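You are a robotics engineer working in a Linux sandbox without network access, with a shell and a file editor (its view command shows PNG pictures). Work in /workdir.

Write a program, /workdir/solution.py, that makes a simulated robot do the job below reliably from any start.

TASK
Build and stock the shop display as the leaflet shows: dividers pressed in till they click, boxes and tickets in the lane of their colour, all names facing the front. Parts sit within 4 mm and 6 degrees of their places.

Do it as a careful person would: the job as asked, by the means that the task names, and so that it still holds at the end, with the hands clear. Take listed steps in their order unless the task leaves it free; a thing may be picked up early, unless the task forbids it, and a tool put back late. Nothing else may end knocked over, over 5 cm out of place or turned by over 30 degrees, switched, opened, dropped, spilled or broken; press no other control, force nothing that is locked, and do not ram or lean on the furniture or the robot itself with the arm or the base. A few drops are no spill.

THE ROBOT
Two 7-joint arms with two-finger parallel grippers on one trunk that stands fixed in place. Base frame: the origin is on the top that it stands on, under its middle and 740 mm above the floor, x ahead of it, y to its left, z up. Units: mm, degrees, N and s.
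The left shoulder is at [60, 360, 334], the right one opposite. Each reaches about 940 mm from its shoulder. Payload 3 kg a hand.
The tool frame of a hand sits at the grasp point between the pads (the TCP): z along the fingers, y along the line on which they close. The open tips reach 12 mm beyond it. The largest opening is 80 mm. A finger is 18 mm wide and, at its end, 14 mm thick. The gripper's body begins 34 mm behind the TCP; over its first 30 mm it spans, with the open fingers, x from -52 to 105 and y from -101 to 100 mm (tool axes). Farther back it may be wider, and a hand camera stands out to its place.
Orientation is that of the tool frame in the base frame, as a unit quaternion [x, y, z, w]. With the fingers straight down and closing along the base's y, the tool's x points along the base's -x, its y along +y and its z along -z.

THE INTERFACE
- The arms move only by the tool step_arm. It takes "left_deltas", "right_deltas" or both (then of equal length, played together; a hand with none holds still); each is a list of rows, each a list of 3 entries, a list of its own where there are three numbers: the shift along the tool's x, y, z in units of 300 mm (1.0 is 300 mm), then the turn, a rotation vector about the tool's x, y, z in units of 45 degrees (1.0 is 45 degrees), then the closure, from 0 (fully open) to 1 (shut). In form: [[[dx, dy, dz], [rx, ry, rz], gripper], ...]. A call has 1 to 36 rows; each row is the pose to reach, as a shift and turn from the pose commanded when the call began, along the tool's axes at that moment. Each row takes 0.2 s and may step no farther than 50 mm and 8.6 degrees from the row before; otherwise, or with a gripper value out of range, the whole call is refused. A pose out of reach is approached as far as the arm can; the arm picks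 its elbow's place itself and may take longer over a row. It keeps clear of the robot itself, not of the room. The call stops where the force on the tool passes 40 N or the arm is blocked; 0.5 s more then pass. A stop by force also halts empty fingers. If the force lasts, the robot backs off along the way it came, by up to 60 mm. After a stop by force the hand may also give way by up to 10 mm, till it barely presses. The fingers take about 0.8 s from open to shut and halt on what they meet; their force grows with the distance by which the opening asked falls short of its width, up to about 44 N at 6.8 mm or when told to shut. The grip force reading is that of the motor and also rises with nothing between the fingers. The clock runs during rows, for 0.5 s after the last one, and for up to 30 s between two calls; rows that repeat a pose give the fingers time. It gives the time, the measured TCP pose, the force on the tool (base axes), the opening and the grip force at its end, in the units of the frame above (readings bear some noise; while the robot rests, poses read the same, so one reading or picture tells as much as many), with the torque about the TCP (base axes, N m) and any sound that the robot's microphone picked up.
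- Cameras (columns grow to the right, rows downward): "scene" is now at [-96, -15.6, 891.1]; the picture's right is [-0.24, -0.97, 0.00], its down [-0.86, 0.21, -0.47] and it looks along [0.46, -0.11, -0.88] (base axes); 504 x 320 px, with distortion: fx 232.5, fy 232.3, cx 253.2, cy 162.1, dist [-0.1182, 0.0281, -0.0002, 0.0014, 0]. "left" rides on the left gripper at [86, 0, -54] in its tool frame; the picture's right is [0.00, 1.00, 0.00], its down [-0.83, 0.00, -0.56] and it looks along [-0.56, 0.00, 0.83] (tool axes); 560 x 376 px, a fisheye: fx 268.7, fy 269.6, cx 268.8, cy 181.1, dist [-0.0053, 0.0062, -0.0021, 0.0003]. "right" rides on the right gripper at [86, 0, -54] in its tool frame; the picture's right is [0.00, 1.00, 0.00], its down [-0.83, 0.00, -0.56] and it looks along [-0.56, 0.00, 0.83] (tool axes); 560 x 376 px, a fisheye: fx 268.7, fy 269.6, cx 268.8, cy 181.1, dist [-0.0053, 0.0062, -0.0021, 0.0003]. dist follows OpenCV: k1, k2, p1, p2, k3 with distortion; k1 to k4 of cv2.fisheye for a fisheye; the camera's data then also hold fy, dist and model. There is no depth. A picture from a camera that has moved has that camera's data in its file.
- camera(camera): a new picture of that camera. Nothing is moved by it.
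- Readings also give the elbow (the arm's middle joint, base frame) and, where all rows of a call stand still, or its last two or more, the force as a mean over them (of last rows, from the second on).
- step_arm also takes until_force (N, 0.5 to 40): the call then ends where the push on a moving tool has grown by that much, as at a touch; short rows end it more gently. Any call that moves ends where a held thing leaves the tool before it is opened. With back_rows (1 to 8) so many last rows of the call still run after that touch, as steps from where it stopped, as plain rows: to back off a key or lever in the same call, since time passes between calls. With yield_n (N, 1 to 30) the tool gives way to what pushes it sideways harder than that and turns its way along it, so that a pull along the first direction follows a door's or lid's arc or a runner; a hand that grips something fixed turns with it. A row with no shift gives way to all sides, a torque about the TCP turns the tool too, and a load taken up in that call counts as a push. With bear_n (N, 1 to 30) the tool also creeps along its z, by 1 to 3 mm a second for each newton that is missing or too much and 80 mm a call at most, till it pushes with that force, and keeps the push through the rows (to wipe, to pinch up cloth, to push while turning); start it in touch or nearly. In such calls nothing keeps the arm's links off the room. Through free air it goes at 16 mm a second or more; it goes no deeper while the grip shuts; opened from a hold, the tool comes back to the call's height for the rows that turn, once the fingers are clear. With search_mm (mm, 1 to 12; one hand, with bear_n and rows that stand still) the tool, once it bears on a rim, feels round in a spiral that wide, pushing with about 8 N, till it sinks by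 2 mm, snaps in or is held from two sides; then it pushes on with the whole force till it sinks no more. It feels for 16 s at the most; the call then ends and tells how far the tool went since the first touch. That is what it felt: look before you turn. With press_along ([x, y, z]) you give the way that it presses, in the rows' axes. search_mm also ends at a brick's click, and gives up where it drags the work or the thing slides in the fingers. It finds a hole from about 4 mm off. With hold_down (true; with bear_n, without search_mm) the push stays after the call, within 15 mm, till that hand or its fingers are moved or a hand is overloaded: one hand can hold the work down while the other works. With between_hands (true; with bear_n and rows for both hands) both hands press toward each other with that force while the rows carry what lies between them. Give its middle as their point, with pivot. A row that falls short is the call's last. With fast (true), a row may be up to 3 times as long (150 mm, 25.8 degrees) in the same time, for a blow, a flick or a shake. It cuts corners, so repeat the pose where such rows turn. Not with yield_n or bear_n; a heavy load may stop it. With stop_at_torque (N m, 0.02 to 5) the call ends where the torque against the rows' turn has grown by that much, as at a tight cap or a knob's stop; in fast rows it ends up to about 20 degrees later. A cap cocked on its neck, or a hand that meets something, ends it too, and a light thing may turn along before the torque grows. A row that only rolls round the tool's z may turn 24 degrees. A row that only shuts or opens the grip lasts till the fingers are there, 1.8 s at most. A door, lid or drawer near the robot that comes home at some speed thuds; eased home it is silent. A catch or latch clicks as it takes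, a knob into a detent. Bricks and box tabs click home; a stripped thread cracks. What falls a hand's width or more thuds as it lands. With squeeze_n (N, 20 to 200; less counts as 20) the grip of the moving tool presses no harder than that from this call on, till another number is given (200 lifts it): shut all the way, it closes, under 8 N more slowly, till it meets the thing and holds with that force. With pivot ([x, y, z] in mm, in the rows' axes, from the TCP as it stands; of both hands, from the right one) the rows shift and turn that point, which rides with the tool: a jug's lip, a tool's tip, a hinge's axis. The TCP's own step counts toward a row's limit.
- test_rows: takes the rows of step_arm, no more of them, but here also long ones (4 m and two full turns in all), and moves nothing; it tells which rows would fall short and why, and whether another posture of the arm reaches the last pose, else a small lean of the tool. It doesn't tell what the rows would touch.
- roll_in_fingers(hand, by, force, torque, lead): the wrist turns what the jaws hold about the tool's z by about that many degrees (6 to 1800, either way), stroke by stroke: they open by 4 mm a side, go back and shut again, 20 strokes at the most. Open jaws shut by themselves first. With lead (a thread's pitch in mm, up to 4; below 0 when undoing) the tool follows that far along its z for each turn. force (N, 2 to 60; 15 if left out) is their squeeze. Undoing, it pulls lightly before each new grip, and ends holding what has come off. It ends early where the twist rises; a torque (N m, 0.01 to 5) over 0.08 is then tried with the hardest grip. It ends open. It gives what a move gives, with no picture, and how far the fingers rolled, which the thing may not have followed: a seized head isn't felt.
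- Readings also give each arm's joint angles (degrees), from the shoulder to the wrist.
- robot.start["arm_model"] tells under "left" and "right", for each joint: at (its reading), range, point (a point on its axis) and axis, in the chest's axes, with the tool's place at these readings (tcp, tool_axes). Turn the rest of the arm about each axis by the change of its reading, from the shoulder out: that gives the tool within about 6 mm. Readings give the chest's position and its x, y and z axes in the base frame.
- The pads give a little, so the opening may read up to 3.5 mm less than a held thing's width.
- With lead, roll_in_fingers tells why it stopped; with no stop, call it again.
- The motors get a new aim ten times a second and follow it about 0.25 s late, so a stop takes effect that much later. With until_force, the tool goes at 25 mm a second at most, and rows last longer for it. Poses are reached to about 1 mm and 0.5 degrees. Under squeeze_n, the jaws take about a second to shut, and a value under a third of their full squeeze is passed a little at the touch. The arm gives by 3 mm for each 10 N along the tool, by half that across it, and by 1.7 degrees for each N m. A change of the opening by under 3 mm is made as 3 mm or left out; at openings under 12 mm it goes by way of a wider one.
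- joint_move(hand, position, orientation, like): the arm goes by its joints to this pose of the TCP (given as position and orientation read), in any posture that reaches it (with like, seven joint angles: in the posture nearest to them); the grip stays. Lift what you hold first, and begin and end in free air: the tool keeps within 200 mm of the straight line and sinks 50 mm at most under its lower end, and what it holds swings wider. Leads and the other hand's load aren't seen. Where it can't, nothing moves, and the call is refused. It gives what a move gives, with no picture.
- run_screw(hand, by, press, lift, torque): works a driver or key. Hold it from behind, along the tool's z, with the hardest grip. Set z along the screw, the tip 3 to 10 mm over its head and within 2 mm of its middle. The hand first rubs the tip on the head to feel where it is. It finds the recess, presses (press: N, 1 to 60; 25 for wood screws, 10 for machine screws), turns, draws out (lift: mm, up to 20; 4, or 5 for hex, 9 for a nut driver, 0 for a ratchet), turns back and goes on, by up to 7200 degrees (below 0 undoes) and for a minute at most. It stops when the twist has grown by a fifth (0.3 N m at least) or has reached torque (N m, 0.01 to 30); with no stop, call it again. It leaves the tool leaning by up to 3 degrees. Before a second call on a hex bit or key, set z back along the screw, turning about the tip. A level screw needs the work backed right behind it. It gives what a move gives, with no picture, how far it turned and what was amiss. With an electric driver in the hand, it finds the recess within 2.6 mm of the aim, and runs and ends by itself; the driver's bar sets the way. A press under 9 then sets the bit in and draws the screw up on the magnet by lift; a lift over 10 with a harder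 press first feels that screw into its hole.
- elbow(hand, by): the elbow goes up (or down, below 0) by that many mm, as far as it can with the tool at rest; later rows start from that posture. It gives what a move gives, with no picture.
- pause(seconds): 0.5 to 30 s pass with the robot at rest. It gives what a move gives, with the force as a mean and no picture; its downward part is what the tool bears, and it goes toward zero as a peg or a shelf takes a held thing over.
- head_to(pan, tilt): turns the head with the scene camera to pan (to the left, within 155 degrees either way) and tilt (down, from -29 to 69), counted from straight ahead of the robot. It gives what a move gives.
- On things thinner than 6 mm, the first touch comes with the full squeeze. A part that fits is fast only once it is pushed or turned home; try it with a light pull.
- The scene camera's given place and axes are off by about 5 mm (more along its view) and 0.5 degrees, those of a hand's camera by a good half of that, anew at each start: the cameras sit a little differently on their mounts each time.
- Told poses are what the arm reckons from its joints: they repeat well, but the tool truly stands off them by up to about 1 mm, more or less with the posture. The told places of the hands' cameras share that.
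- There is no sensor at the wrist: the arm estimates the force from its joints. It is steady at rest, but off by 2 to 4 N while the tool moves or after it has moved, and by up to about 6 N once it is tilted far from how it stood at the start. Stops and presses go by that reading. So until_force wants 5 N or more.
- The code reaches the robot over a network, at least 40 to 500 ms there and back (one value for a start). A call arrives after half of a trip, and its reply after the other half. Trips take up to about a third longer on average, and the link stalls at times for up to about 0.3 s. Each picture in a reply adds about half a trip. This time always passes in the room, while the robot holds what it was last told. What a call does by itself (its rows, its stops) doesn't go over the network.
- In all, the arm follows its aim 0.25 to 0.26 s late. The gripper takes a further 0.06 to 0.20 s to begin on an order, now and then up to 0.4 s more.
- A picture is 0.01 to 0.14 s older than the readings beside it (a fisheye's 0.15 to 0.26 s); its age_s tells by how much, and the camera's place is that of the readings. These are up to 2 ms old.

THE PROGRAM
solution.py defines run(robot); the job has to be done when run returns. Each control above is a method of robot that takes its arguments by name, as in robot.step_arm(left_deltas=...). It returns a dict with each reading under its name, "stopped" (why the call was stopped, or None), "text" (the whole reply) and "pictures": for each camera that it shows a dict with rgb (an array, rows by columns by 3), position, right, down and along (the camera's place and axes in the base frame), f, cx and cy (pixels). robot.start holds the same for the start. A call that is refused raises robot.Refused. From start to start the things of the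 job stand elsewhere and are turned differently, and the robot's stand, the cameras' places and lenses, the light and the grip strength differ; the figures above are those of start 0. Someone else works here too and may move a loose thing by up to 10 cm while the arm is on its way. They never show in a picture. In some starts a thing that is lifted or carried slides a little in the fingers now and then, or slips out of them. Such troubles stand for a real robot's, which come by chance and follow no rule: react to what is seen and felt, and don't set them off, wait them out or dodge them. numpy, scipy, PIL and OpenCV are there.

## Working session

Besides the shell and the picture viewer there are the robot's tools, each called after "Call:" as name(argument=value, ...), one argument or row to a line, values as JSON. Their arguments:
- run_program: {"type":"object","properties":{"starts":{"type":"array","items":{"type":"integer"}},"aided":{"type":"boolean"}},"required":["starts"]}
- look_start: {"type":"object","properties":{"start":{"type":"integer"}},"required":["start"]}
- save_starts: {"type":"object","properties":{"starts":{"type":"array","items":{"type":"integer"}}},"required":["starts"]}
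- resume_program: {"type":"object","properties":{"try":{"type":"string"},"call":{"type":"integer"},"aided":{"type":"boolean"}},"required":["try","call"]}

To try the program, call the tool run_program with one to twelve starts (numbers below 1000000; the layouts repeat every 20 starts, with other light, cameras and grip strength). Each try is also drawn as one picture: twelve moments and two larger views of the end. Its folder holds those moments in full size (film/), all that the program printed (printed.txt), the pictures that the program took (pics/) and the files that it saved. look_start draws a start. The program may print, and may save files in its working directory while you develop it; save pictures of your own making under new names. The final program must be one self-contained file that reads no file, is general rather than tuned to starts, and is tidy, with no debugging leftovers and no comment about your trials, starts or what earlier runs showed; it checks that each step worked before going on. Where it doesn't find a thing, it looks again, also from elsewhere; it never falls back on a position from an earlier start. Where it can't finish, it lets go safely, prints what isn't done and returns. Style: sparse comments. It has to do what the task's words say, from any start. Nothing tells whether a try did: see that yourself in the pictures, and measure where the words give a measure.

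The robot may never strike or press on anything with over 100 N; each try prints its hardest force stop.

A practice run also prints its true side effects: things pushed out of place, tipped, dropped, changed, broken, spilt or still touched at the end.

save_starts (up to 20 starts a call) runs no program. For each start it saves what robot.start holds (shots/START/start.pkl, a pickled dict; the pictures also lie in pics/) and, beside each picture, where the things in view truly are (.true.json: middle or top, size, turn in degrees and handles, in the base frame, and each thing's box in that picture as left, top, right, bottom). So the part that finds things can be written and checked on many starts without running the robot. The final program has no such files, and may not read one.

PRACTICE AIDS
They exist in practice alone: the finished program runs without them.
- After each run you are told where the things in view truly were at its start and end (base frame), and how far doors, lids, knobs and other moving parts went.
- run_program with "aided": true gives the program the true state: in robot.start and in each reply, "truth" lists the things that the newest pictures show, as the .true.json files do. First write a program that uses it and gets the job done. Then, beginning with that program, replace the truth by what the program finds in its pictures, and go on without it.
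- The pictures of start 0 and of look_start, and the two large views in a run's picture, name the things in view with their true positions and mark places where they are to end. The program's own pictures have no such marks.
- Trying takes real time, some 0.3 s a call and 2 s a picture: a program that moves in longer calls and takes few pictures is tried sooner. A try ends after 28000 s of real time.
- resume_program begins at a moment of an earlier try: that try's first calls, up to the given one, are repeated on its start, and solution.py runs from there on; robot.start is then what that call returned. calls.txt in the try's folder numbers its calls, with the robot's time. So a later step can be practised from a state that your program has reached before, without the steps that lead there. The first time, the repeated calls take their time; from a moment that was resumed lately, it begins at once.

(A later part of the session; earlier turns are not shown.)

```bash
cd /workdir && cat src/c_arm.py src/d_plan.py | tail -c +29001; cat src/zz_dev.py
```

```text
e in sorted(moves, key=lambda move: move.cost)[:3])

    def by_sweeping(self, thing, goal):
        """Pushes with the shut fingertips that leave the thing lying where it can be taken better, best first."""
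        options = []
        for bearing, length in grid(range(0, 360, 20), (20, 45, 75, 105)):
            way = rot(Z * bearing) @ X * length
            rub = max(2 - self.bench.room(thing.shape, shifted(thing.pose, way * t + 3 * Z), [thing])
                      for t in np.linspace(0.15, 1, 8))
            if rub < 4.5:
                after = laid_flat(thing.at(shifted(thing.pose, way)), True).pose
                tried = sum(np.linalg.norm(place - thing.middle) < 10 and angle(old, way) < 45 for place, old in self.swept)
                cost = length / 300 + max(rub, 0) / 4 + 2 * tried - self.prospect(thing, after, goal)
                options.append((cost, bearing, way))
        for _, bearing, way in sorted(options, key=lambda option: option[0]):
            yield from islice(self.pushes(thing, bearing, way), 2)

    def pushes(self, thing, bearing, way):
        """The moves with which shut fingertips can push the thing along that way."""
        (low, high), shut = thing.heights, hand(0)
        for level, tilt, turn, arm in product((1, 8, 16), (0, 25, -25), (0, 180, 90, 270, 45, 135, 225, 315), self.arms):
            R = hand_turn(bearing + turn, tilt)
            middle = pose(np.r_[thing.middle[:2], low + level] - fingertip(R, -Z), R)
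            if low + level < high - 1.5 and arm.reaches(middle):
                behind = (shifted(middle, -back * unit(way)) for back in np.arange(thing.shape.radius + 25, 0, -2))
                touch = next((T for T in behind if shut.distance(carry(inv(T) @ thing.pose, thing.shape.at)).min() < 1), None)
                tools = [] if touch is None else [shifted(touch, t * way - 6 * unit(way) * (t == 0)) for t in np.linspace(0, 1, 6)]
                if tools and all(arm.reaches(T) and self.bench.hand_room(thing, T, 0) > 1.5 for T in tools):
                    point, closing, approach = (inv(thing.pose) @ tools[0])[:3, [3, 1, 2]].T
                    yield [Move(arm, thing, Grip(point, closing, approach, 0, 0), 0, 0, thing.pose,
                                shifted(thing.pose, way + 6 * unit(way)))]

    def plans(self, things, goal):
        """Ways to bring one of the things to the goal, the simplest first.

        A fallen divider comes before the others, since each one in the base leaves less room for the hand.
        """
        kind = things[0].kind
        fallen = [thing for thing in things if not thing.upright]
        for group in (fallen * (kind == 'divider'), things):
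            for way, stops in product((self.direct, self.passing), range(3 if kind == 'ticket' else 2)):
                for thing in group:
                    yield from islice(self.routes(thing, thing.pose, goal, way, stops), 16)
                if kind != 'panel' and group is things:
                    yield from self.by_sliding(things[0], goal, way, stops)
        for way, thing in product((self.by_laying, self.by_sweeping), fallen):
            yield from islice(way(thing, goal), 30)

# ---- dev hook
import pickle as _pickle, traceback as _tb
np.set_printoptions(precision=2, suppress=True, linewidth=200, legacy='1.25')
_run = run
_spy = None
def note(*a):
    with open('notes.txt', 'a') as f: print(f'[{len(_spy.log) - 1}]', *a, file=f)
def truth(t):
    tr = [x for x in _spy.log[-1][2].get('truth', []) if x['name'].endswith(t.kind)]
    if not tr: return ''
    x = min(tr, key=lambda x: np.linalg.norm(t.middle - x['centre']))
    return f"<err {(t.middle - x['centre']).round(1)} yaw {(heading(t.pose) - x['yaw'] - 90 + 180) % 360 - 180:.0f} tilt {x['tilt']}>"
class _Spy:
    def __init__(s, r): s._r = r; s.start = r.start; s.Refused = r.Refused; s.log = [('start', {}, r.start)]
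    def __getattr__(s, n):
        def f(**k):
            try: out = getattr(s._r, n)(**k)
            except s.Refused as e:
                s.log.append((n, k, {'refused': str(e), 'pictures': {}})); note('REFUSED', n, str(e)[:200]); raise
            keep = {a: b for a, b in out.items() if a != 'pictures'}
            keep['pictures'] = {c: {a: (b if a != 'rgb' else cv2.imencode('.png', b)[1]) for a, b in p.items()} for c, p in out['pictures'].items()}
            s.log.append((n, k, keep))
            if out.get('stopped') and 'as much as was asked' not in out['stopped']: note('STOP', out['stopped'])
            if n == 'test_rows' and 'short' in out['text']: note('TEST', out['text'][:130])
            if 'right_elbow' in out:
                s.last = out
                if out['right_elbow'][1] < -450: note('WIDE', out['right_elbow'], out['right_joint angles'])
            return out
        return f
def run(robot):
    global _spy
    _spy = _Spy(robot)
    try: _run(_spy)
    except SystemExit: pass
    finally: _pickle.dump(_spy.log, open('log.pkl', 'wb'))
_snaps = []
_RESUME = None
_ARM = ('mount_error', 'wood', 'base', 'aim', 'asked')
def _dump(job):
    b = job.bench; f = lambda t: dict({k: v for k, v in vars(t).items() if k != 'shape'}, framed=t.shape is FRAMED_RAIL)
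    return _pickle.dumps(dict(base=f(b.base), things=[f(t) for t in b.things], holders=[f(t) for t in b.holders], fixed=[f(t) for t in b.fixed], furniture=[f(t) for t in b.furniture], bare=b.bare.astype(np.float16), touched=b.touched,
        arms=[{k: getattr(a, k) for k in _ARM} for a in job.arms], active=job.arms.index(job.active), done=job.done))
def _restore(job, s):
    s = _pickle.loads(s); b = job.bench
    def g(d):
        t = Thing(d['kind'], d['pose'], d['colour'], FRAMED_RAIL if d.get('framed') else None); vars(t).update(d); return t
    b.base = g(s['base']); b.bare = s['bare'].astype(float); b.touched = s.get('touched', set())
    for k in ('things', 'holders'): setattr(b, k, [g(d) for d in s[k]])
    b.furniture = [Thing('furniture', b.base.pose), Thing('board', b.base.pose)]
    for a, d in zip(job.arms, s['arms']): d.pop('home', 0); vars(a).update(d)
    job.active = job.arms[s['active']]; job.done = s.get('done', [])
_install, _ready, _next, _play, _bring = Job.complete, Job.get_ready, Job.next_plan, Arm.play, Job.bring
_DROPS = globals().get('_DROPS', {})
_drop = dict(left=None, n=0, rng=None, picks=None)
def _inst(job, stage):
    k = STAGES.index(stage)
    if _RESUME and k > _RESUME[2] or k > globals().get('_LAST', 99): raise SystemExit
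    try: _install(job, stage)
    except Trouble as t: note('GAVE UP', k, t); raise
def _snap(job, tag):
    _snaps.append((tag, len(_spy.log) - 1 + (_RESUME[3] if _RESUME else 0), _dump(job))); _pickle.dump(_snaps, open('snaps.pkl', 'wb'))
_find, _around = Job.find, Job.look_around
def _fnd(job, *a):
    _snap(job, len(_spy.log) - 1); return _find(job, *a)
def _arnd(job, point, *a):
    _snap(job, ('around', len(_spy.log) - 1, point)); return _around(job, point, *a)
def _nxt(job, things, goal):
    t0 = __import__('time').time(); plan = _next(job, things, goal)
    note('plan', [(str(m.thing), m.arm.name, m.grip.pose[:3, 3].round().tolist(), m.grip.width, m.target[:3, 3].round().tolist()) for m in plan], round(__import__('time').time() - t0))
    return plan
def _rdy(job):
    if _RESUME:
        _restore(job, __import__('zlib').decompress(__import__('base64').b64decode(_RESUME[1])))
        if _RESUME[4] is not None: job.look_around(np.array(_RESUME[4]))
    else: _ready(job)
def _brng(job, arm, T):
    if _drop['rng'] is None:
        _drop['rng'] = rng = np.random.default_rng(int(100 * sum(_spy.start['left_position']) + _spy.start['time']))
        _drop['picks'] = {k: rng.choice(n[0], n[1], replace=False) if isinstance(n, tuple) else rng.integers(n, size=1) for k, n in _DROPS.items()}
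    k = arm.load.kind
    if k in _drop['picks']:
        if 0 in _drop['picks'][k]: _drop['left'] = _drop['rng'].uniform(*globals().get('_SPAN', (50, 260)))
        _drop['picks'][k] -= 1
    try: _bring(job, arm, T)
    finally: _drop['left'] = None
def _ply(arm, path, **o):
    if _drop['left'] is not None and arm.load:
        p = arm.aim[:3, 3]
        for i, T in enumerate(path):
            _drop['left'] -= np.linalg.norm(T[:3, 3] - p); p = T[:3, 3]
            if _drop['left'] < 0:
                _drop['left'] = None; _play(arm, path[:i + 1], touching=True); a = arm.asked
                arm.asked = arm.width + 12; _play(arm, [arm.aim] * 4, touching=True); arm.asked = a; _play(arm, [arm.aim] * 2, touching=True)
                note('DROPPED', str(arm.load), arm.tool[:3, 3]); raise Trouble('the held thing left the tool')
    return _play(arm, path, **o)
Job.complete, Job.get_ready, Job.find, Job.look_around, Job.next_plan, Job.bring, Arm.play = _inst, _rdy, _fnd, _arnd, _nxt, _brng, _ply
```

```bash
cd /workdir && head -n 330 src/e_job.py
```

```text
# ---------------------------------------------------------------- the job

# The leaflet's stages. Each step is a kind of part, its colour, and its place on the base.
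STAGES = [[('divider', 'divider', (0, y, 9)) for y in SLOTS],
          [('rail', 'rail', (-42, 0, 9))],
          [('box', c, (-23, y, 21)) for c, y in reversed(LANES.items())],
          [('box', c, (20.3, y, 44.5)) for c, y in reversed(LANES.items())],
          [('panel', 'panel', (42, 0, 9))],
          [('ticket', c, (-45.7, LANES[c], 13)) for c in ('orange', 'teal', 'purple')]]
# Where to look for the kit, from the base: target, heading, pitch and distance of the camera.
SURVEY = {'left': [((20, 240), -130, 55, 290), ((20, 260), -200, 60, 280), ((10, 300), 0, 80, 260),
                   ((10, 190), 20, 70, 260)],
          'right': [((-40, -200), 0, 85, 290), ((0, -320), 0, 75, 300), ((60, -270), 120, 65, 330),
                    ((70, -200), 0, 90, 290)]}
SEARCH = [(-50, 230), (60, 250), (-40, 40), (80, 0), (0, -220), (-180, 120), (0, 380)]
# Parts are aimed toward a chamfer or wall to slide on; a divider lands front first, so its catch takes the push.
BIAS = {'rail': pose(0.7 * X), 'panel': pose(-0.7 * X), 'ticket': pose(1.6 * X, rot(-5.5 * Y)), 'box': np.eye(4),
        'divider': pose(R=rot(-0.9 * Y))}
SIDEWAYS = [(0, 0), (0, 0.9), (0, -0.9), (0, 1.8), (0, -1.8), (1, 0.4), (1, -0.4), (-1, 0.4), (-1, -0.4),
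            (0, 2.7), (0, -2.7), (1, 1.3), (1, -1.3), (-1, 1.3), (-1, -1.3)]
NUDGES = {'rail': SIDEWAYS, 'panel': SIDEWAYS[:1] + SIDEWAYS, 'divider': SIDEWAYS[:9],
          'box': [(0, 0), (0, 0), (0, 2), (0, -2)],
          'ticket': [(0, 0), (0.8, 0), (-0.8, 0), (0, 1.5), (0, -1.5), (1.6, 0), (-1.6, 0)]}
STAND_NUDGES = {'ticket': [(x, 0) for x in (0, 1.2, -1.2, 2.4, -2.4)], 'divider': [(0, 0), (0, 1.5), (0, -1.5)],
                'panel': [(0, 0), (0, 0), (1.5, 0), (-1.5, 0)], 'box': [(0, 0)], 'rail': [(0, 0)]}
SQUEEZE = {'box': 20, 'ticket': 20}
# A part that stops less than this above its seat is in: on a stand, and in the display.
SHORT = {'divider': (9, 4.5), 'rail': (25, 9), 'panel': (9, 8), 'box': (25, 21), 'ticket': (7, 2.5)}
LEVER = 30
LONG, DEEP = ('rail', 'panel'), ('divider', 'box', 'panel')


class Job:
    def __init__(self, robot):
        self.robot = robot
        self.left, self.right = self.arms = [Arm(robot, 'left'), Arm(robot, 'right')]
        self.bench = Bench(self.arms)
        self.planner = Planner(self.bench, self.arms)
        self.active, self.done = None, []

    # Getting about

    def follow(self, arm, goal):
        for path in self.bench.paths(arm, arm.aim, goal, max(arm.opening, arm.asked), arm.load, arm.hold):
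            if arm.manages(path[1:-3] + [goal]):
                return arm.play(arm.through(path))
        raise Blocked(f'no free way for the {arm.name} hand')

    def swing(self, arm, goal):
        if np.linalg.norm(arm.aim - goal) > 1:
            if arm.aim[2, 3] < 275:
                try:
                    self.follow(arm, arm.above(arm.aim))
                except Blocked:
                    self.follow(arm, arm.outward(at_height(arm.aim, 300)))
            arm.swing(goal)

    def engage(self, arm, goal=None):
        """One arm works at a time. It turns toward a far goal by its joints: straight moves let the elbow sag."""
        if self.active not in (None, arm):
            self.swing(self.active, self.active.home)
        self.active = arm
        if goal is not None and not arm.load:
            turn = arm.bearing(arm.above(goal)) - arm.bearing(arm.above(arm.aim))
            if arm.sag > 25 or abs(turn) > 30 or arm.bearing(arm.aim) > 120:
                self.swing(arm, arm.above(goal))

    def travel(self, arm, goal):
        self.engage(arm, goal)
        self.follow(arm, goal)

    def look(self, arm):
        view = arm.look()
        if arm.wood is not None:
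            self.bench.note_bare(view)
        return view

    def tour(self, arm, wishes):
        """Takes those of the wished views that the arm can get to."""
        views = []
        for wish in wishes:
            goal = self.bench.vantage(arm, *wish)
            if goal is not None:
                with suppress(Blocked):
                    self.travel(arm, goal)
                    views.append(self.look(arm))
        return views

    # Finding things

    def find_base(self):
        for arm in self.arms:
            arm.move(at_height(arm.aim, 320))
            arm.swing(arm.aloft(20 * arm.side))
        for pan, tilt in ((None, None), (0, 62), (25, 55), (-25, 55)):
            if pan is not None:
                self.robot.head_to(pan=pan, tilt=tilt)
            T = spot_base(View(self.robot.camera(camera='scene')['pictures']['scene']))
            if T is not None:
                return self.bench.lay_out(T)
        raise Trouble('the base is not in sight')

    def calibrate(self, arm):
        """Finds the base and the error of the camera's mount together, from three sides."""
        bench = self.bench
        for turn in (0, 20, -20):
            target = bench.base.pose[:3, 3] + 25 * Z
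            views = self.tour(arm, [(target, turn - arm.side * yaw, down, 200)
                                    for yaw, down in ((0, 85), (90, 55), (180, 65))])
            arm.mount_error = np.eye(4)
            base = fit(bench.base, views[:1], [], [9, 9, 0.01, 0.01, 0.01, 4], 3)
            for searches in (2, 0):
                base = fit(base, views, [], [3, 3, 0.5, 0.1, 0.1, 0.7], searches, arm)
            note('calibrate', arm.name, base.pose[:3, 3], base.quality, arm.mount_error[:3, 3])
            if len(views) == 3 and base.quality > 0.6:
                arm.base = base.pose
                bench.lay_out(base.pose)
                ring = carry(base.pose, grid(np.arange(-90, 91, 10), [-125, -115, 115, 125], [0]))
                arm.wood = np.median(np.concatenate(
                    [sample(v.hue, v.project(ring[v.shows(ring, [base])])) for v in views]), 0)[:2]
                for view in views:
                    bench.note_bare(view)
                return views
        raise Trouble('the base cannot be made out')

    def take_stock(self, views, lo, hi, kinds=GRIPS):
        """Checks the known parts against the views, and looks between lo and hi for those that are missing."""
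        bench = self.bench
        for thing in [t for t in bench.things if not t.placed]:
            if ((thing.middle > lo) & (thing.middle < hi))[:2].all() and self.is_gone(thing, views):
                note('gone', str(thing))
                bench.things.remove(thing)
        for part in KIT:
            if bench.missing(*part) and part[0] in kinds:
                furniture = bench.fixed + bench.furniture[:1]
                for thing in detect(*part, views, bench.others(), furniture, lo, hi, bench.missing(*part)):
                    thing.handled = part in bench.touched
                    misses = sum(np.linalg.norm(thing.middle - place) < 15 for place in bench.phantoms)
                    if misses < (1 if thing.quality < 0.6 else 3):
                        bench.things.append(thing)
        for thing in bench.things:
            if thing.kind in PRINT and not thing.placed and thing.plain < 0.25:
                thing.plain = read_print(thing, views, bench.others(thing))
            bench.note_holder(thing)
        note('stock', [(str(t), t.middle.round(), round(heading(t.pose)), round(t.quality, 2), round(t.plain, 2)) for t in bench.things if not t.placed and ((t.middle > lo) & (t.middle < hi))[:2].all()])

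    def is_gone(self, thing, views):
        seen = fit(thing, views, self.bench.others(thing), looseness(thing) / 2)
        return seen.seen > 30 and seen.quality < 0.3

    def survey(self, arm, views, kinds):
        centre = self.bench.base.pose
        wishes = [(carry(centre, (*at, 20)), *how) for at, *how in SURVEY[arm.name]]
        views = views + self.tour(arm, wishes)
        corners = carry(centre, grid([-170, 210], [-110 * arm.side, 470 * arm.side], [0]))
        self.take_stock(views, corners.min(0), corners.max(0), kinds)

    def nearer_arm(self, point):
        return self.left if point[1] > self.bench.base.middle[1] + 90 else self.right

    def study(self, thing, arm=None):
        """Close views of a thing's two faces."""
        across = thing.pose[:3, 1 if thing.kind != 'divider' or not thing.upright else 0]
        yaw = np.degrees(np.arctan2(-across[0], across[1]))
        return self.tour(arm or self.nearer_arm(thing.middle),
                         [(thing.middle, yaw + turn, down, 170) for turn, down in ((15, 55), (165, 55), (-60, 70))])

    def find_front(self, thing):
        views, others = self.study(thing), self.bench.others(thing)
        seen = settle(thing, views, others)
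        if thing.kind in PRINT:
            seen.plain = read_print(seen, views, others)
        note('front', str(thing), thing.plain, seen.plain, seen.quality, rotvec(seen.pose @ inv(thing.pose)), truth(seen))
        if seen.plain < min(thing.plain, 0.25):
            seen = fit(thing, views, others, looseness(thing), 2)
        if seen.quality > 0.4:
            thing.pose, thing.shape, thing.plain = seen.pose, seen.shape, max(seen.plain, thing.plain)
        thing.studied = True

    def look_around(self, point, distance=240):
        """Takes stock near a point, from three sides."""
        arm = self.nearer_arm(point)
        target = np.r_[point[:2], 30]
        middle = arm.split(pose(target, DOWN))
        views = self.tour(arm, [(target, middle[1] - middle[2] + turn, down, distance)
                                for turn, down in ((-110, 65), (0, 75), (110, 65))])
        if views:
            self.take_stock(views, target - 170, target + 170)
        return views

    def track_base(self, arm):
        """Finds the base again, in case it has been pushed."""
        bench = self.bench
        views = self.tour(arm, [(bench.base.middle, -arm.side * yaw, 60, 200) for yaw in (0, 90, 180)])
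        base = fit(bench.base.at(arm.base), views, bench.things, [6, 6, 0.01, 0.01, 0.01, 3], 3)
        note('track', base.pose[:3, 3] - arm.base[:3, 3], rotvec(base.pose @ inv(arm.base)), base.quality, base.seen)
        if base.quality > 0.55:
            change = base.pose @ inv(arm.base)
            bench.move_base(change)
            for each in self.arms:
                each.base = change @ each.base

    def get_ready(self):
        self.find_base()
        self.bench.barred = [Thing('unseen', self.bench.base.pose)]
        for arm, kinds in ((self.left, ('box', 'ticket')), (self.right, GRIPS)):
            self.survey(arm, self.calibrate(arm)[:1], kinds)
        self.bench.barred = []
        for part in KIT:
            self.search(*part, 2)

    def search(self, kind, colour, count=None):
        """Looks over the board, place by place, while such a part is missing."""
        side = 1 if kind in ('box', 'ticket') else -1
        for x, y in SEARCH[:count]:
            if self.bench.missing(kind, colour):
                self.look_around(carry(self.bench.base.pose, (x, side * y, 0)), 220)

    def find(self, kind, colour):
        self.search(kind, colour, 3 if self.bench.loose(kind, colour) else None)
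        found = self.bench.loose(kind, colour)
        if not found:
            raise Trouble('it is nowhere to be seen')
        for thing in found:
            if not thing.studied and (thing.plain < 0.25 or thing.handled):
                self.find_front(thing)
        return found

    # Handling

    def workable(self, move):
        """Whether there is a way for the move that the arm can follow."""
        arm, grip = move.arm, move.grip
        start, end = move.taking(move.start), move.target @ grip.pose
        high, lifted = arm.outward(raised(start, 55)), shifted(start, Z * (22 + LEVER * bool(move.askew)))
        self.engage(arm, high)
        if not grip.width:
            return arm.manages([high, start, end])
        if not arm.manages([high, start]):
            return False
        hover = end if move.handed else shifted(end, Z * HOVER[move.thing.kind])
        paths = self.bench.paths(arm, lifted, hover, grip.width, move.thing, grip.pose)
        return any(arm.manages([high, lifted, *path[1:-3], hover, end, arm.outward(raised(end, 55))])
                   for path in islice(paths, 8))

    def next_plan(self, things, goal):
        things = sorted(things, key=lambda t: (not t.upright, np.linalg.norm(t.middle - goal[:3, 3])))
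        for plan in self.planner.plans(things, goal):
            if all(self.workable(move) for move in reversed(plan)):
                return plan[:1 + plan[0].handed]
        raise Trouble('no hand can get at it')

    def approach(self, move):
        """Brings the hand over a thing, and checks that it and its neighbours are where they were."""
        arm, thing, bench = move.arm, move.thing, self.bench
        arm.asked = move.opening
        for _ in range(3):
            tool = move.taking(thing.pose)
            depth = max(thing.heights[1] - tool[2, 3], 0)
            self.travel(arm, arm.outward(raised(tool, depth + 38)))
            views = [self.look(arm)]
            seen = fit(thing, views, bench.others(thing), looseness(thing) / 2)
            note('pick', str(thing), arm.name, move.grip.pose[:3, 3], move.askew, rotvec(tool @ inv(pose(R=DOWN))).round(), 'moved', seen.middle - thing.middle, rotvec(seen.pose @ inv(thing.pose)), round(seen.quality, 2), round(seen.seen), truth(seen))
            if seen.quality < 0.45:
                seen = fit(thing, views + self.study(thing, arm), bench.others(thing), looseness(thing), 2)
                if seen.quality < 0.45:
                    bench.things.remove(thing)
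                    raise Trouble(f'the {thing} is not where it was')
                self.travel(arm, arm.outward(raised(move.taking(seen.pose), depth + 38)))
            shift = np.linalg.norm(seen.middle - thing.middle)
            thing.pose = seen.pose
            bench.note_holder(thing)
            if shift < 4:
                break
        for other in bench.others(thing, bench.base):
            if not other.placed and other.distance(thing.middle) < 150 and self.is_gone(other, views):
                over = arm.aim
                if self.is_gone(other, self.study(other, arm)):
                    bench.things.remove(other)
                    raise Trouble(f'the {other} is not where it was')
                self.travel(arm, over)
        arm.move(raised(move.taking(thing.pose), depth + 18))

    def sweep(self, move):
        arm, thing = move.arm, move.thing
        way, tool = (move.target - move.start)[:3, 3], move.taking(thing.pose)
        self.planner.swept.append((thing.middle, way))
        thing.handled = True
        self.bench.touched.add((thing.kind, thing.colour))
        for goal in (tool, tool, shifted(tool, way), shifted(tool, way)):
            if arm.tool[2, 3] < tool[2, 3] + 2 or goal is tool:
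                arm.move(goal, step=3, until_force=8, touching=True)
            note('sweep', str(thing), way, arm.tool[:3, 3], arm.force, truth(thing))
        back = shifted(arm.aim, -3 * unit(way))
        thing.pose = laid_flat(thing.at(shifted(thing.pose, (back - tool)[:3, 3] * (1, 1, 0))), True).pose
        arm.move(back, arm.outward(raised(back, 60)), step=15, touching=True)
        self.look_around(thing.middle, 190)

    def grasp(self, move):
        arm, thing, grip = move.arm, move.thing, move.grip
        tool = backed(move.taking(thing.pose), -grip.sink)
        for _ in range(2):
            arm.move(tool, until_force=9, touching=True)
            if np.linalg.norm((arm.tool - tool)[:3, 3]) < 2.5:
                break
        else:
            raise Trouble(f'the fingers met something beside the {thing}')
        off = inv(move.taking(thing.pose)) @ arm.tool
        thing.handled = True
        self.bench.touched.add((thing.kind, thing.colour))
        if move.askew:
            arm.grip(0, squeeze_n=20)
            note('askew', arm.opening, arm.force, truth(thing))
            arm.move(shifted(arm.aim, Z * LEVER), step=5, touching=True)
        arm.grip(0, squeeze_n=SQUEEZE.get(thing.kind, 200))
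        note('grasp', str(thing), arm.name, grip.width, arm.opening, arm.force, truth(thing))
        if not max(grip.width - 4.5, 1.5) < arm.opening < grip.width + 3:
            if arm.opening < 1.5:
                self.bench.things.remove(thing)
                self.bench.phantoms.append(thing.middle)
            arm.grip(move.opening)
            raise Trouble(f'the fingers missed the {thing}')
        # The pads square the part up and centre it.
        arm.hold = grip.pose @ pose(off[:3, 3] * (1, 0, 1), rot(Y * rotvec(off)[1]))
        arm.load, arm.width, arm.origin, arm.heard = thing, arm.opening, None, ''
        thing.shape, thing.studied = SHAPES[thing.kind], False

    def bring(self, arm, T):
```

```bash
cd /workdir && tail -n +331 src/e_job.py
```

```text
        """Lifts the load and carries it to T."""
        arm.move(shifted(arm.aim, Z * 22), step=10)
        self.travel(arm, T @ arm.hold)
        if not arm.holds():
            raise Trouble(f'the {arm.load} slipped out')
        arm.load.pose = arm.tool @ inv(arm.hold)

    def hand_over(self, giving, taking):
        giver, taker, thing, bench = giving.arm, taking.arm, giving.thing, self.bench
        self.bring(giver, giving.target)
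        bench.barred = [Thing('hand', giver.tool, shape=hand(round(giver.opening)))]
        self.active, taker.asked = taker, taking.opening
        try:
            self.travel(taker, backed(thing.pose @ taking.grip.pose, 55))
            views, others = [self.look(taker)], bench.others(thing) + bench.barred
            seen = fit(thing, views, others, twists_about(thing.shape.middle, np.eye(3), [1.5] * 6))
            note('pass', str(thing), taker.name, taking.grip.pose[:3, 3], seen.middle - thing.middle, rotvec(seen.pose @ inv(thing.pose)), round(seen.quality, 2), round(seen.seen), truth(seen), truth(thing))
            if seen.quality > 0.5:
                thing.pose = seen.pose
                if thing.kind == 'ticket' and thing.plain < 0.25:
                    thing.plain = read_print(seen, views, others)
                    turn = inv(thing.pose) @ seen.pose
                    if not np.allclose(turn, np.eye(4)):
                        giver.hold, giver.origin = inv(turn) @ giver.hold, None
                        raise Trouble(f'the {thing} is the other way round')
            taker.move(backed(thing.pose @ taking.grip.pose, 35))
            self.grasp(taking)
        finally:
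            spare, self.active = (giver, taker) if taker.load else (taker, giver)
            bench.barred, spare.load = [], None
            spare.grip(min(spare.opening + 14, 80))
            away = backed(spare.aim, 70)
            spare.move(away, spare.outward(at_height(away, max(away[2, 3], 280))), step=20, touching=True)
            spare.swing(spare.home)

    def check_hold(self, arm, view, short):
        """Measures how a long load sits in the fingers, and whether one that stopped short had only slid down."""
        if not arm.holds():
            raise Trouble(f'the {arm.load} slipped out')
        load, others = arm.load, self.bench.others(arm.load)
        load.pose = arm.tool @ inv(arm.hold)
        note('held', str(load), truth(load))
        freedom = twists_about(arm.hold[:3, 3], arm.hold[:3, :3], [1.5, 0.3, 1.2, 0.3, 2, 0.3])
        seen = fit(load, [view], others, freedom)
        slid = fit(load.at(shifted(load.pose, -Z * short)), [view], others, freedom)
        note('hold', str(load), *[((t.middle - load.middle).round(1).tolist(), rotvec(t.pose @ inv(load.pose)).round().tolist(), round(t.quality, 2), round(t.evidence)) for t in (seen, slid)])
        if 0 < short < 26 and load.kind in DEEP and slid.quality > max(seen.quality + 0.15, 0.6):
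            load.pose = slid.pose
        elif load.kind in LONG and seen.quality > 0.5:
            load.pose = seen.pose
        arm.hold = inv(load.pose) @ arm.tool

    def sight(self, arm, view, target):
        """The target, corrected by where this view shows the base."""
        bench = self.bench
        base = fit(bench.base.at(arm.base), [view], bench.things, [0.7, 0.7, 0.5, 0.1, 0.1, 0.2], 0)
        note('base', base.pose[:3, 3] - arm.base[:3, 3], rotvec(base.pose), round(base.quality, 2), round(base.seen))
        if base.seen > 120 and base.quality < 0.3:
            raise Misfit('the base has moved')
        return base.pose @ inv(bench.base.pose) @ target

    def put(self, arm, target, final):
        kind = arm.load.kind
        self.bring(arm, shifted(target, Z * HOVER[kind]))
        short, snapping = 0, final and kind == 'divider'
        for nudge in NUDGES[kind] if final else STAND_NUDGES[kind]:
            view = self.look(arm)
            self.check_hold(arm, view, short)
            seat = self.sight(arm, view, target) @ BIAS[kind] if final else target
            short = self.lower(arm, seat @ pose((*nudge, 0)), final)
            clicked = snapping and short < 26 and self.press(arm, 22)
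            if clicked or short < SHORT[kind][final]:
                break
            arm.move(shifted(arm.aim, Z * (target[2, 3] + HOVER[kind] - (arm.aim @ inv(arm.hold))[2, 3])), step=12)
        else:
            raise Misfit(f'the {arm.load} does not go in')
        self.let_go(arm, seat)
        if snapping and not clicked:
            self.press_divider(arm, seat)
        if final and kind == 'ticket':
            self.straighten(arm, seat @ inv(BIAS[kind]))

    def lower(self, arm, seat, final):
        """Feels the load down, and tells how far above its seat it stops."""
        kind, tool = arm.load.kind, seat @ arm.hold
        hanging = kind == 'ticket' and final
        if hanging:
            ahead = shifted(tool, -4 * seat[:3, 0])
            arm.move(shifted(ahead, Z * HOVER[kind]))
            arm.move(shifted(ahead, Z * 9), until_force=8)
        arm.move(shifted(tool, Z * (9 if hanging else 18 if kind == 'ticket' else HOVER[kind])), touching=hanging)
        for _ in range(4):
            before = arm.tool[2, 3]
            touched = arm.move(shifted(tool, -Z * (0 if hanging else 5)), step=1.2 if kind == 'ticket' else 35,
                               until_force=6 if kind == 'ticket' else 7, touching=True)
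            short = arm.tool[2, 3] - tool[2, 3]
            note('lower', kind, touched, round(short, 1), arm.force, arm.heard)
            if short < min(SHORT[kind][final], 6) or before - arm.tool[2, 3] < 3 or 'snap' in arm.heard:
                break
        return short

    def press(self, arm, force):
        """Pushes down harder and harder until something clicks."""
        for _ in range(14):
            if 'snap' in arm.heard or 'click' in arm.heard or arm.force[2] > force:
                break
            arm.move(shifted(arm.aim, -Z * (2 if arm.force[2] < 26 else 1)), touching=True)
            note('press', arm.tool[2, 3], arm.force, arm.heard)
        return 'snap' in arm.heard or 'click' in arm.heard

    def press_divider(self, arm, seat):
        """Presses on the middle of the divider's top edge with the shut fingertips."""
        R = arm.aim[:3, :3]
        tip = fingertip(R, seat[:3, :3] @ (0.34, 0, -1))
        arm.grip(0)
        for x in (0, -8, 8):
            tool = pose(carry(seat, (x, 0, 55 + 0.34 * x)) - tip, R)
            arm.move(shifted(tool, 25 * Z))
            arm.move(shifted(tool, -3 * Z), until_force=7)
            clicked = self.press(arm, 34)
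            arm.move(arm.outward(shifted(tool, 45 * Z)), step=15)
            if clicked:
                return
        raise Trouble('the divider does not click')

    def straighten(self, arm, seat):
        """Tips a ticket that has dropped into its pocket back against the rail, with the shut fingertips."""
        R, back = seat[:3, :3] @ arm.hold[:3, :3], seat[:3, 0]
        tool = pose(carry(seat, (-0.8, 0, 26)) - fingertip(R, back), R)
        ahead = shifted(tool, -9 * back)
        arm.move(shifted(ahead, 25 * Z))
        arm.grip(0)
        arm.move(ahead, step=10)
        arm.move(tool, ahead, shifted(ahead, 40 * Z), step=4, touching=True)

    def let_go(self, arm, rest=None):
        if arm.force[2] > 4:
            arm.move(shifted(arm.aim, Z * min(arm.force[2] / 3.3 - 0.5, 8)), touching=True)
        arm.load.pose = arm.tool @ inv(arm.hold) if rest is None else rest
        arm.grip(max(arm.width + 10, 14))
        arm.load = None
        arm.move(raised(arm.aim, 25), arm.outward(raised(arm.aim, 55)), step=15, touching=True)

    def slide(self, arm, target):
        """Slides the panel along its holder, upright; where a notch catches, it tries a little to one side."""
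        start = arm.load.pose
        way = (target - start)[:3, 3] * (1, 1, 0)
        end, foot = shifted(arm.aim, way), carry(start, 7 * Z)
        origin = twist(np.r_[1.5 * Z, rotvec(pose(R=self.bench.base.pose[:3, :3]) @ inv(start))], foot) @ arm.aim
        for side, yaw in ((0, 0), (2, 0), (-2, 0), (0, 1), (0, -1), (4, 0), (-4, 0), (1.5, 1.5), (-1.5, -1.5), (0, 0)):
            line = shifted(origin, side * start[:3, 0]) @ pose(R=rot(origin[2, :3] * yaw))
            done = (arm.tool - line)[:3, 3] @ unit(way)
            arm.move(shifted(line, unit(way) * max(done - 5, 0)), touching=True)
            if not arm.move(shifted(line, way), until_force=9, touching=True):
                arm.move(end, touching=True)
                return self.let_go(arm)
            note('slide caught', side, arm.tool[:3, 3])
        self.let_go(arm)
        raise Trouble('the panel does not slide')

    def confirm(self, thing, goal, views):
        """Checks that a part sits at its goal; before saying no, it looks more closely."""
        for closely in (False, True):
            views = views + self.study(thing) if closely else views
            expected = thing.at(goal)
            seen = fit(expected, views, self.bench.others(thing), looseness(expected) / 2, 1 + closely)
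            note('confirm', str(thing), seen.middle - expected.middle, rotvec(seen.pose @ inv(goal)), round(seen.quality, 2), round(seen.seen), truth(seen), truth(thing.at(goal)))
            if seen.quality > 0.35 and seen.sits_at(goal, 3 + 0.5 * closely):
                thing.pose = goal
                return
        thing.placed = False
        thing.pose = seen.pose
        if seen.quality < 0.35:
            self.bench.things.remove(thing)
        raise Misfit(f'the {thing} does not sit right')

    def advance(self, plan, kind, goal):
        """Carries out a plan; True if that puts a part in its place."""
        arm, thing = plan[-1].arm, plan[-1].thing
        self.approach(plan[0])
        if not plan[0].grip.width:
            self.sweep(plan[0])
            return False
        self.grasp(plan[0])
        plan[0].arm.origin = thing.pose if thing.upright or thing.flat else None
        if thing.kind != kind:
            self.slide(arm, plan[0].target)
            return False
        if len(plan) > 1:
            self.hand_over(*plan)
        self.put(arm, plan[-1].target, plan[-1].final)
        if plan[-1].final:
            self.confirm(thing, goal, [self.look(arm)])
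            thing.placed = True
        elif not thing.upright:
            thing.pose = laid_flat(thing).pose
        return plan[-1].final

    def complete(self, stage):
        """Does the steps of a stage. One that gives trouble waits till the others have made room."""
        failures, tries, doubts = Counter(), Counter(), {step: Counter() for step in stage}
        while steps := [step for step in stage if step not in self.done]:
            step = min(steps, key=lambda s: failures[s] + 2 * all(not t.upright for t in self.bench.loose(*s[:2])))
            kind, colour, place = step
            goal, plan, self.planner.doubts = self.bench.base.pose @ pose(place), [], doubts[step]
            tries[step] += 1
            if failures[step] >= 7 or tries[step] > 14:
                raise Trouble(f'too many attempts with the {Thing(kind, None, colour)} failed')
            note('STEP', step, tries[step])
            try:
                things = self.find(kind, colour)
                home = next((t for t in things if t.sits_at(goal, 3.5) and kind != 'divider'), None)
                if home:
                    home.placed = True
                else:
                    plan = self.next_plan(things, goal)
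                if home or self.advance(plan, kind, goal):
                    self.done.append(step)
            except Trouble as trouble:
                note('TROUBLE', trouble)
                print(f'Trouble with the {Thing(kind, None, colour)}: {trouble}.')
                failures[step] += 1 if plan else 2
                for move in plan:
                    doubts[step][move.arm, move.grip] += 1 if isinstance(trouble, Blocked) else 0.5
                with suppress(Trouble):
                    self.empty_hand()
                if isinstance(trouble, Misfit):
                    with suppress(Trouble):
                        self.track_base(self.active)
                suspects = [move.thing for move in plan] + self.bench.loose(kind, colour) + [self.bench.base]
                with suppress(Trouble):
                    self.look_around(suspects[0].middle)

    def empty_hand(self):
        """Sets down what is still held, back in its place or on a bare spot, and lifts the hand."""
        arm, thing = self.active, self.active.load
        arm.play([arm.aim], touching=True)
        if thing and arm.holds() and arm.origin is not None:
            with suppress(Trouble):
                self.put(arm, arm.origin, False)
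        if arm.load and arm.holds():
            self.set_down(arm)
        if arm.load:
            thing.pose, arm.load = arm.tool @ inv(arm.hold), None
            self.bench.things.remove(thing)
        arm.move(arm.outward(raised(arm.aim, 50)), step=15, touching=True)

    def set_down(self, arm):
        thing, bench = arm.load, self.bench
        rest = laid_flat(thing.at(pose(R=DOWN) @ inv(arm.hold) if arm.origin is None else arm.origin))
        stance = shifted(rest.pose, -rest.middle * (1, 1, 0) - Z * rest.heights[0])
        for spot in bench.spots(thing, arm.tool[:3, 3], (35, 12)):
            tool = spot @ stance @ arm.hold
            if arm.reaches(tool) and bench.hand_room(thing, tool, round(arm.width) + 10) > 0:
                with suppress(Trouble):
                    self.bring(arm, shifted(spot @ stance, 40 * Z))
                break
        if arm.holds():
            arm.move(at_height(arm.aim, 12), until_force=7, touching=True)
            self.let_go(arm)


def run(robot):
    job = Job(robot)
    try:
        job.get_ready()
        for stage in STAGES:
            job.complete(stage)
        print('The display is built and stocked.')
    except Trouble as trouble:
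        left = [str(Thing(step[0], None, step[1])) for stage in STAGES for step in stage if step not in job.done]
        print(f'Stopped: {trouble}. Not done: {", ".join(left)}.')
    if job.active:
        with suppress(Trouble):
            job.swing(job.active, job.active.home)
```

```bash
cd /workdir && cat /tmp/w3.py; cat dev/lib.py; cat dev/resume.sh; cat dev/awkward.py
```

```text
import sys; sys.path.insert(0,'/workdir/dev')
from plansim import *
print({k:len(v) for k,v in GRIPS.items()})
g=pinches(Z,48,[(-27,2,24)],Y,0,30)[0]; print(carry(g.pose,[(9,0,14),(-9,0,14)]))
for run,call in (('037_start161',141),('037_start161',156),('037_start179',126),('037_start179',170),('037_start166',127),('037_start166',185),('037_start167',198),('036_start149',187)):
    job=snap(run,call); b=job.bench; P=job.planner
    for t in b.loose('divider','divider'):
        if not t.upright:
            t0=time.time(); B=P.beginnings(t,t.pose,True); goal=b.base.pose@pose((0,-81,9))
            print(run,call,t.middle.round(),t.pose[:3,2],Counter(show(m) for m in B).most_common(8),['>'.join(map(show,p)) for p in islice(P.passing(B,goal,True),1)],round(time.time()-t0))
import glob, pickle, sys, time
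import numpy as np, cv2
for _f in sorted(glob.glob('/workdir/src/[a-y]_*.py')):
    exec(compile(open(_f).read(), _f, 'exec'), globals())
np.set_printoptions(precision=2, suppress=True, linewidth=160)
def loadlog(d):
    L = pickle.load(open(d + '/log.pkl', 'rb'))
    for n, k, r in L[1:]:
        for p in r['pictures'].values(): p['rgb'] = cv2.imdecode(p['rgb'], 1)
    return L
class FakeRobot:
    Refused = RuntimeError
    def __init__(s, L): s.start = L[0][2]
def views_of(L, arms=None):
    arms = arms or {n: Arm(FakeRobot(L), n) for n in ('left', 'right')}
    out = {'left': [], 'right': [], 'scene': []}
    for i, (n, k, r) in enumerate(L[1:], 1):
        if 'left_position' in r:
            for a in arms.values(): a.read(r)
        if n == 'camera':
            c = k['camera']; v = View(r['pictures'][c], arms.get(c)); v.call = i; out[c].append(v)
    return arms, out
KIND = {'rail': 'rail', 'panel': 'panel', 'box': 'box', 'ticket': 'ticket', 'divider': 'divider'}
def truths(r):
    out = []
    for t in r['truth']:
        k = t['name'].split()[-1]
        if k not in KIND: continue
        S = dict(rail=RAIL, panel=PANEL, box=BOX, ticket=TICKET, divider=DIVIDER)[k]
        R = rot(Z * (t['yaw'] + 90))
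        out.append((k, t['name'].split()[0] if k in ('box', 'ticket') else k, S, pose(np.array(t['centre']) - R @ S.middle, R), t))
    return out
def true_base(r):
    t = [t for t in r['truth'] if t['name'] == 'teal price ticket'][0]['centre']
    return pose((t[0] + 100, t[1] - 260, 9.))
def save(name, ims, cols=1):
    h = max(i.shape[0] for i in ims); w = max(i.shape[1] for i in ims)
    W = np.zeros((h * ((len(ims) + cols - 1) // cols), w * cols, 3), np.uint8)
    for k, i in enumerate(ims):
        if i.ndim == 2: i = np.dstack([i] * 3)
        W[h * (k // cols):h * (k // cols) + i.shape[0], w * (k % cols):w * (k % cols) + i.shape[1]] = i
    cv2.imwrite(name, W[..., ::-1])
def overlay(v, items, sc=3, gamma=1., pad=15, crop=True):
    im = cv2.resize((255 * (v.rgb / 255.) ** gamma).astype(np.uint8), None, fx=sc, fy=sc, interpolation=cv2.INTER_CUBIC)
    Q = []
    for S, T in items:
        eye = carry(inv(T), v.camera()[:3, 3]); k = ~S.hides(eye, S.at)
        q = np.round((v.project(carry(T, S.at[k])) + .5) * sc - .5).astype(int)
        q = q[(q[:, 0] >= 0) & (q[:, 1] >= 0) & (q[:, 0] < im.shape[1]) & (q[:, 1] < im.shape[0])]
        im[q[:, 1], q[:, 0]] = (255, 255, 0); Q.append(q)
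    Q = np.concatenate(Q)
    if crop and len(Q):
        lo = np.maximum(Q.min(0) - pad * sc, 0); hi = Q.max(0) + pad * sc; im = im[lo[1]:hi[1], lo[0]:hi[0]]
    return np.ascontiguousarray(im[::-1, ::-1] if v.arm else im)
SURVEYS = sorted(glob.glob('/workdir/runs/008_*') + glob.glob('/workdir/runs/009_*'))
def note(*a): print(*a)
def truth(t): return ''
def restore(run, k):
    src = open('/workdir/src/zz_dev.py').read(); a = src.index('def _restore'); g = dict(globals(), _pickle=pickle)
    exec(src[a:src.index('_install, _ready')], g)
    L = [pickle.load(open(f'/workdir/runs/{run}/log.pkl', 'rb'))[0]]
    if 'arm_model' not in L[0][2]: L = [(0, 0, pickle.load(open('/workdir/shots/0/start.pkl', 'rb')))]
    job = Job(FakeRobot(L)); g['_restore'](job, [x for x in pickle.load(open(f'/workdir/runs/{run}/snaps.pkl', 'rb')) if x[0] == k][0][2])
    return job
from types import SimpleNamespace
def cases(who, runs=None):
    for f in sorted(glob.glob('/workdir/dev/data/*.pkl')):
        run = f.split('/')[-1][:-4]
        if runs and not any(r in run for r in runs): continue
        L = pickle.load(open(f'/workdir/runs/{run}/log.pkl', 'rb'))
        for c in pickle.load(open(f, 'rb')):
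            if c['who'] != who: continue
            mk = lambda t: Thing(t[0], t[1], t[2], FRAMED_RAIL if t[3] else None)
            def view(call, st):
                p = dict(L[call][2]['pictures'][st['name']]); p['rgb'] = cv2.imdecode(p['rgb'], 1); return View(p, SimpleNamespace(**st))
            th = mk(c['thing']); tr = [x for x in L[c['views'][-1][0]][2].get('truth', []) if x['name'].endswith(th.kind)]
            tr = min(tr, key=lambda x: np.linalg.norm(th.middle - x['centre'])) if tr else None
            yield SimpleNamespace(run=run, call=c['call'], thing=th, others=[mk(o) for o in c['others']], hold=c['hold'], truth=tr,
                                  get=lambda c=c, view=view: [view(*v) for v in c['views']])
STEPS = [s for st in STAGES for s in st]
def snap(run, call):
    tags = [x[0] for x in pickle.load(open(f'/workdir/runs/{run}/snaps.pkl', 'rb')) if isinstance(x[0], int) and x[0] <= call]
    return restore(run, tags[-1])
def blockers(b, shape, T, without=()):
    out = []
    for t in b.fixed + b.furniture + b.holders + b.others(*without):
        d = min(t.distance(carry(T, shape.at)).min(), shape.distance(carry(inv(T) @ t.pose, t.shape.at)).min())
        if d < 3: out.append(f'{t}:{d:.0f}')
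    z = carry(T, shape.at)[:, 2].min()
    return out + [f'table:{z:.0f}'] * bool(z < 2)
def why(job, t, only=lambda g: True):
    for n, g in enumerate(GRIPS[t.kind]):
        tool = t.pose @ g.pose
        if abs(tool[2, 1]) < .75 and tool[2, 2] < -.25 and only(g):
            print(n, g.pose[:3, 3].round(), 'w', g.width, 'lean', round(angle(tool[:3, 2], -Z)), ''.join(a.name[0] for a in job.arms if a.reaches(tool)), blockers(job.bench, hand(g.width + 10), tool, [t]))
def view_at(job, L, c):
    name = L[c][1]['camera']; a = getattr(job, name); a.read(next(L[i][2] for i in range(c, -1, -1) if 'left_position' in L[i][2]))
    p = dict(L[c][2]['pictures'][name]); p['rgb'] = cv2.imdecode(p['rgb'], 1); return View(p, a)
def rawlog(run): return pickle.load(open(f'/workdir/runs/{run}/log.pkl', 'rb'))
_restore0 = restore
def restore(run, k):
    job = _restore0(run, k)
    for t in job.bench.things: t.plain = max(t.plain, 0.0)
    return job
#!/bin/bash
# resume.sh RUN LOGCALL [LASTSTAGE] : resumes at the last snapshot at or before that log index
cd /workdir; dev/build.sh $EXTRA >/dev/null
python - "$@" <<'P'
import sys,pickle,zlib,base64
run,k=sys.argv[1],int(sys.argv[2]); last=int(sys.argv[3]) if len(sys.argv)>3 else 99
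tag,call,s=[x for x in pickle.load(open(f'runs/{run}/snaps.pkl','rb')) if (x[0] if isinstance(x[0],int) else x[0][1])<=k][-1]
pt=None if isinstance(tag,int) else [float(v) for v in tag[2]]
open('solution.py','a').write(f'_RESUME = ({k}, {base64.b64encode(zlib.compress(s))!r}, {last}, {call}, {pt})\n'); print('tag',tag,'call',call)
P
import sys; sys.path.insert(0,'/workdir/dev')
from plansim import *
def gap(b,t,T):
    r=b.room(t.shape,T,[t]); return r
def case(seed,kind):
    rng=np.random.default_rng(seed)
    st=int(rng.choice([0,1,6,7,8,15,16,19])); job=world(st); b=job.bench
    n=int(rng.choice([i for i,s in enumerate(STEPS) if s[0]==kind]))
    def near(k,c,g): return min([t for t in b.things if (t.kind,t.colour)==(k,c) and not t.placed],key=lambda t:np.linalg.norm(t.middle-g[:3,3]))
    for k,c,p in STEPS[:n]:
        g=b.base.pose@pose(p); t=near(k,c,g); t.pose=g; t.placed=True
    k,c,p=STEPS[n]; goal=b.base.pose@pose(p); t=near(k,c,goal)
    if k=='divider':
        job.later=list(zip(sorted([o for o in b.things if o.kind=='divider' and not o.placed and o is not t],key=lambda o:-o.middle[1]),STEPS[n:3]))
    m=t.middle; t.handled=True
    thin=np.argmin(t.shape.hi-t.shape.lo); ax=np.eye(3)[thin]
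    for _ in range(3000):
        u=rng.uniform(0,.8)**2; xy=m[:2]*(1-u)+goal[:2,3]*u+rng.normal(size=2)*15
        spin=rng.choice([0,0,0,0,90,-90,180]) if k=='ticket' else 0
        R=rot(Z*rng.normal()*(25 if k in('ticket','divider') else 8))@rot(ax*spin); T=pose(np.r_[xy,0],R)@pose(-t.shape.middle)
        T=shifted(T,Z*(BOARD+.3-t.at(T).heights[0]))
        if gap(b,t,shifted(T,Z*1))<1: continue
        if rng.uniform()<.04 and k=='ticket': ang=0; break
        s=rng.choice([-1,1]); nrm=T[:3,:3]@ax*s; hinge=cross(Z,nrm); foot=np.r_[t.at(T).middle[:2],BOARD+.3]+2*nrm
        for ang in range(3,94,3):
            U=twist(np.r_[0,0,0,hinge*min(ang,90)],foot)@T
            if gap(b,t,U)<0.3: break
            V=U
        if 10<ang<88: T=V; break
    t.pose=T
    P=carry(b.base.pose,b.cells)+Z*3; b.bare=1.0*(abs(b.cells[:,0])<138)*(abs(b.cells[:,1])<398)*(np.min([o.distance(P) for o in b.others()+b.holders],0)>4)
    return st,job,t,goal,(int(spin),int(ang))
if __name__=='__main__':
  for seed in range(int(sys.argv[2]),int(sys.argv[3])):
    st,job,t,goal,s=case(seed,sys.argv[1]); P=job.planner; b=job.bench
    t0=time.time(); pre=''
    for o,(_,_,p) in getattr(job,'later',[]):
        goal=b.base.pose@pose(p); pl=next(P.plans([t,o],goal),None)
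        if pl and pl[0].thing is t: break
        o.pose=goal; o.placed=True; pre+='+'; goal=b.base.pose@pose(STEPS[3][2])
    else: pl=next(P.plans([t],goal),None)
    if pl and pl[0].thing is not t:
        m=pl[0]; pre=f'slide{(m.target-m.start)[1,3]:+.0f}'; m.thing.pose=m.target; pl=next(P.plans([t],goal),None)
    print(seed,st,s,(t.middle-b.base.pose[:3,3]).round(),round(heading(t.pose)),pre,len(P.beginnings(t,t.pose,True)),'>'.join(m.thing.kind[0]+show(m)+(f'@{m.target[2,3]:.0f}' if m.handed else '') for m in pl) if pl else 'NONE',round(time.time()-t0),flush=True)
```

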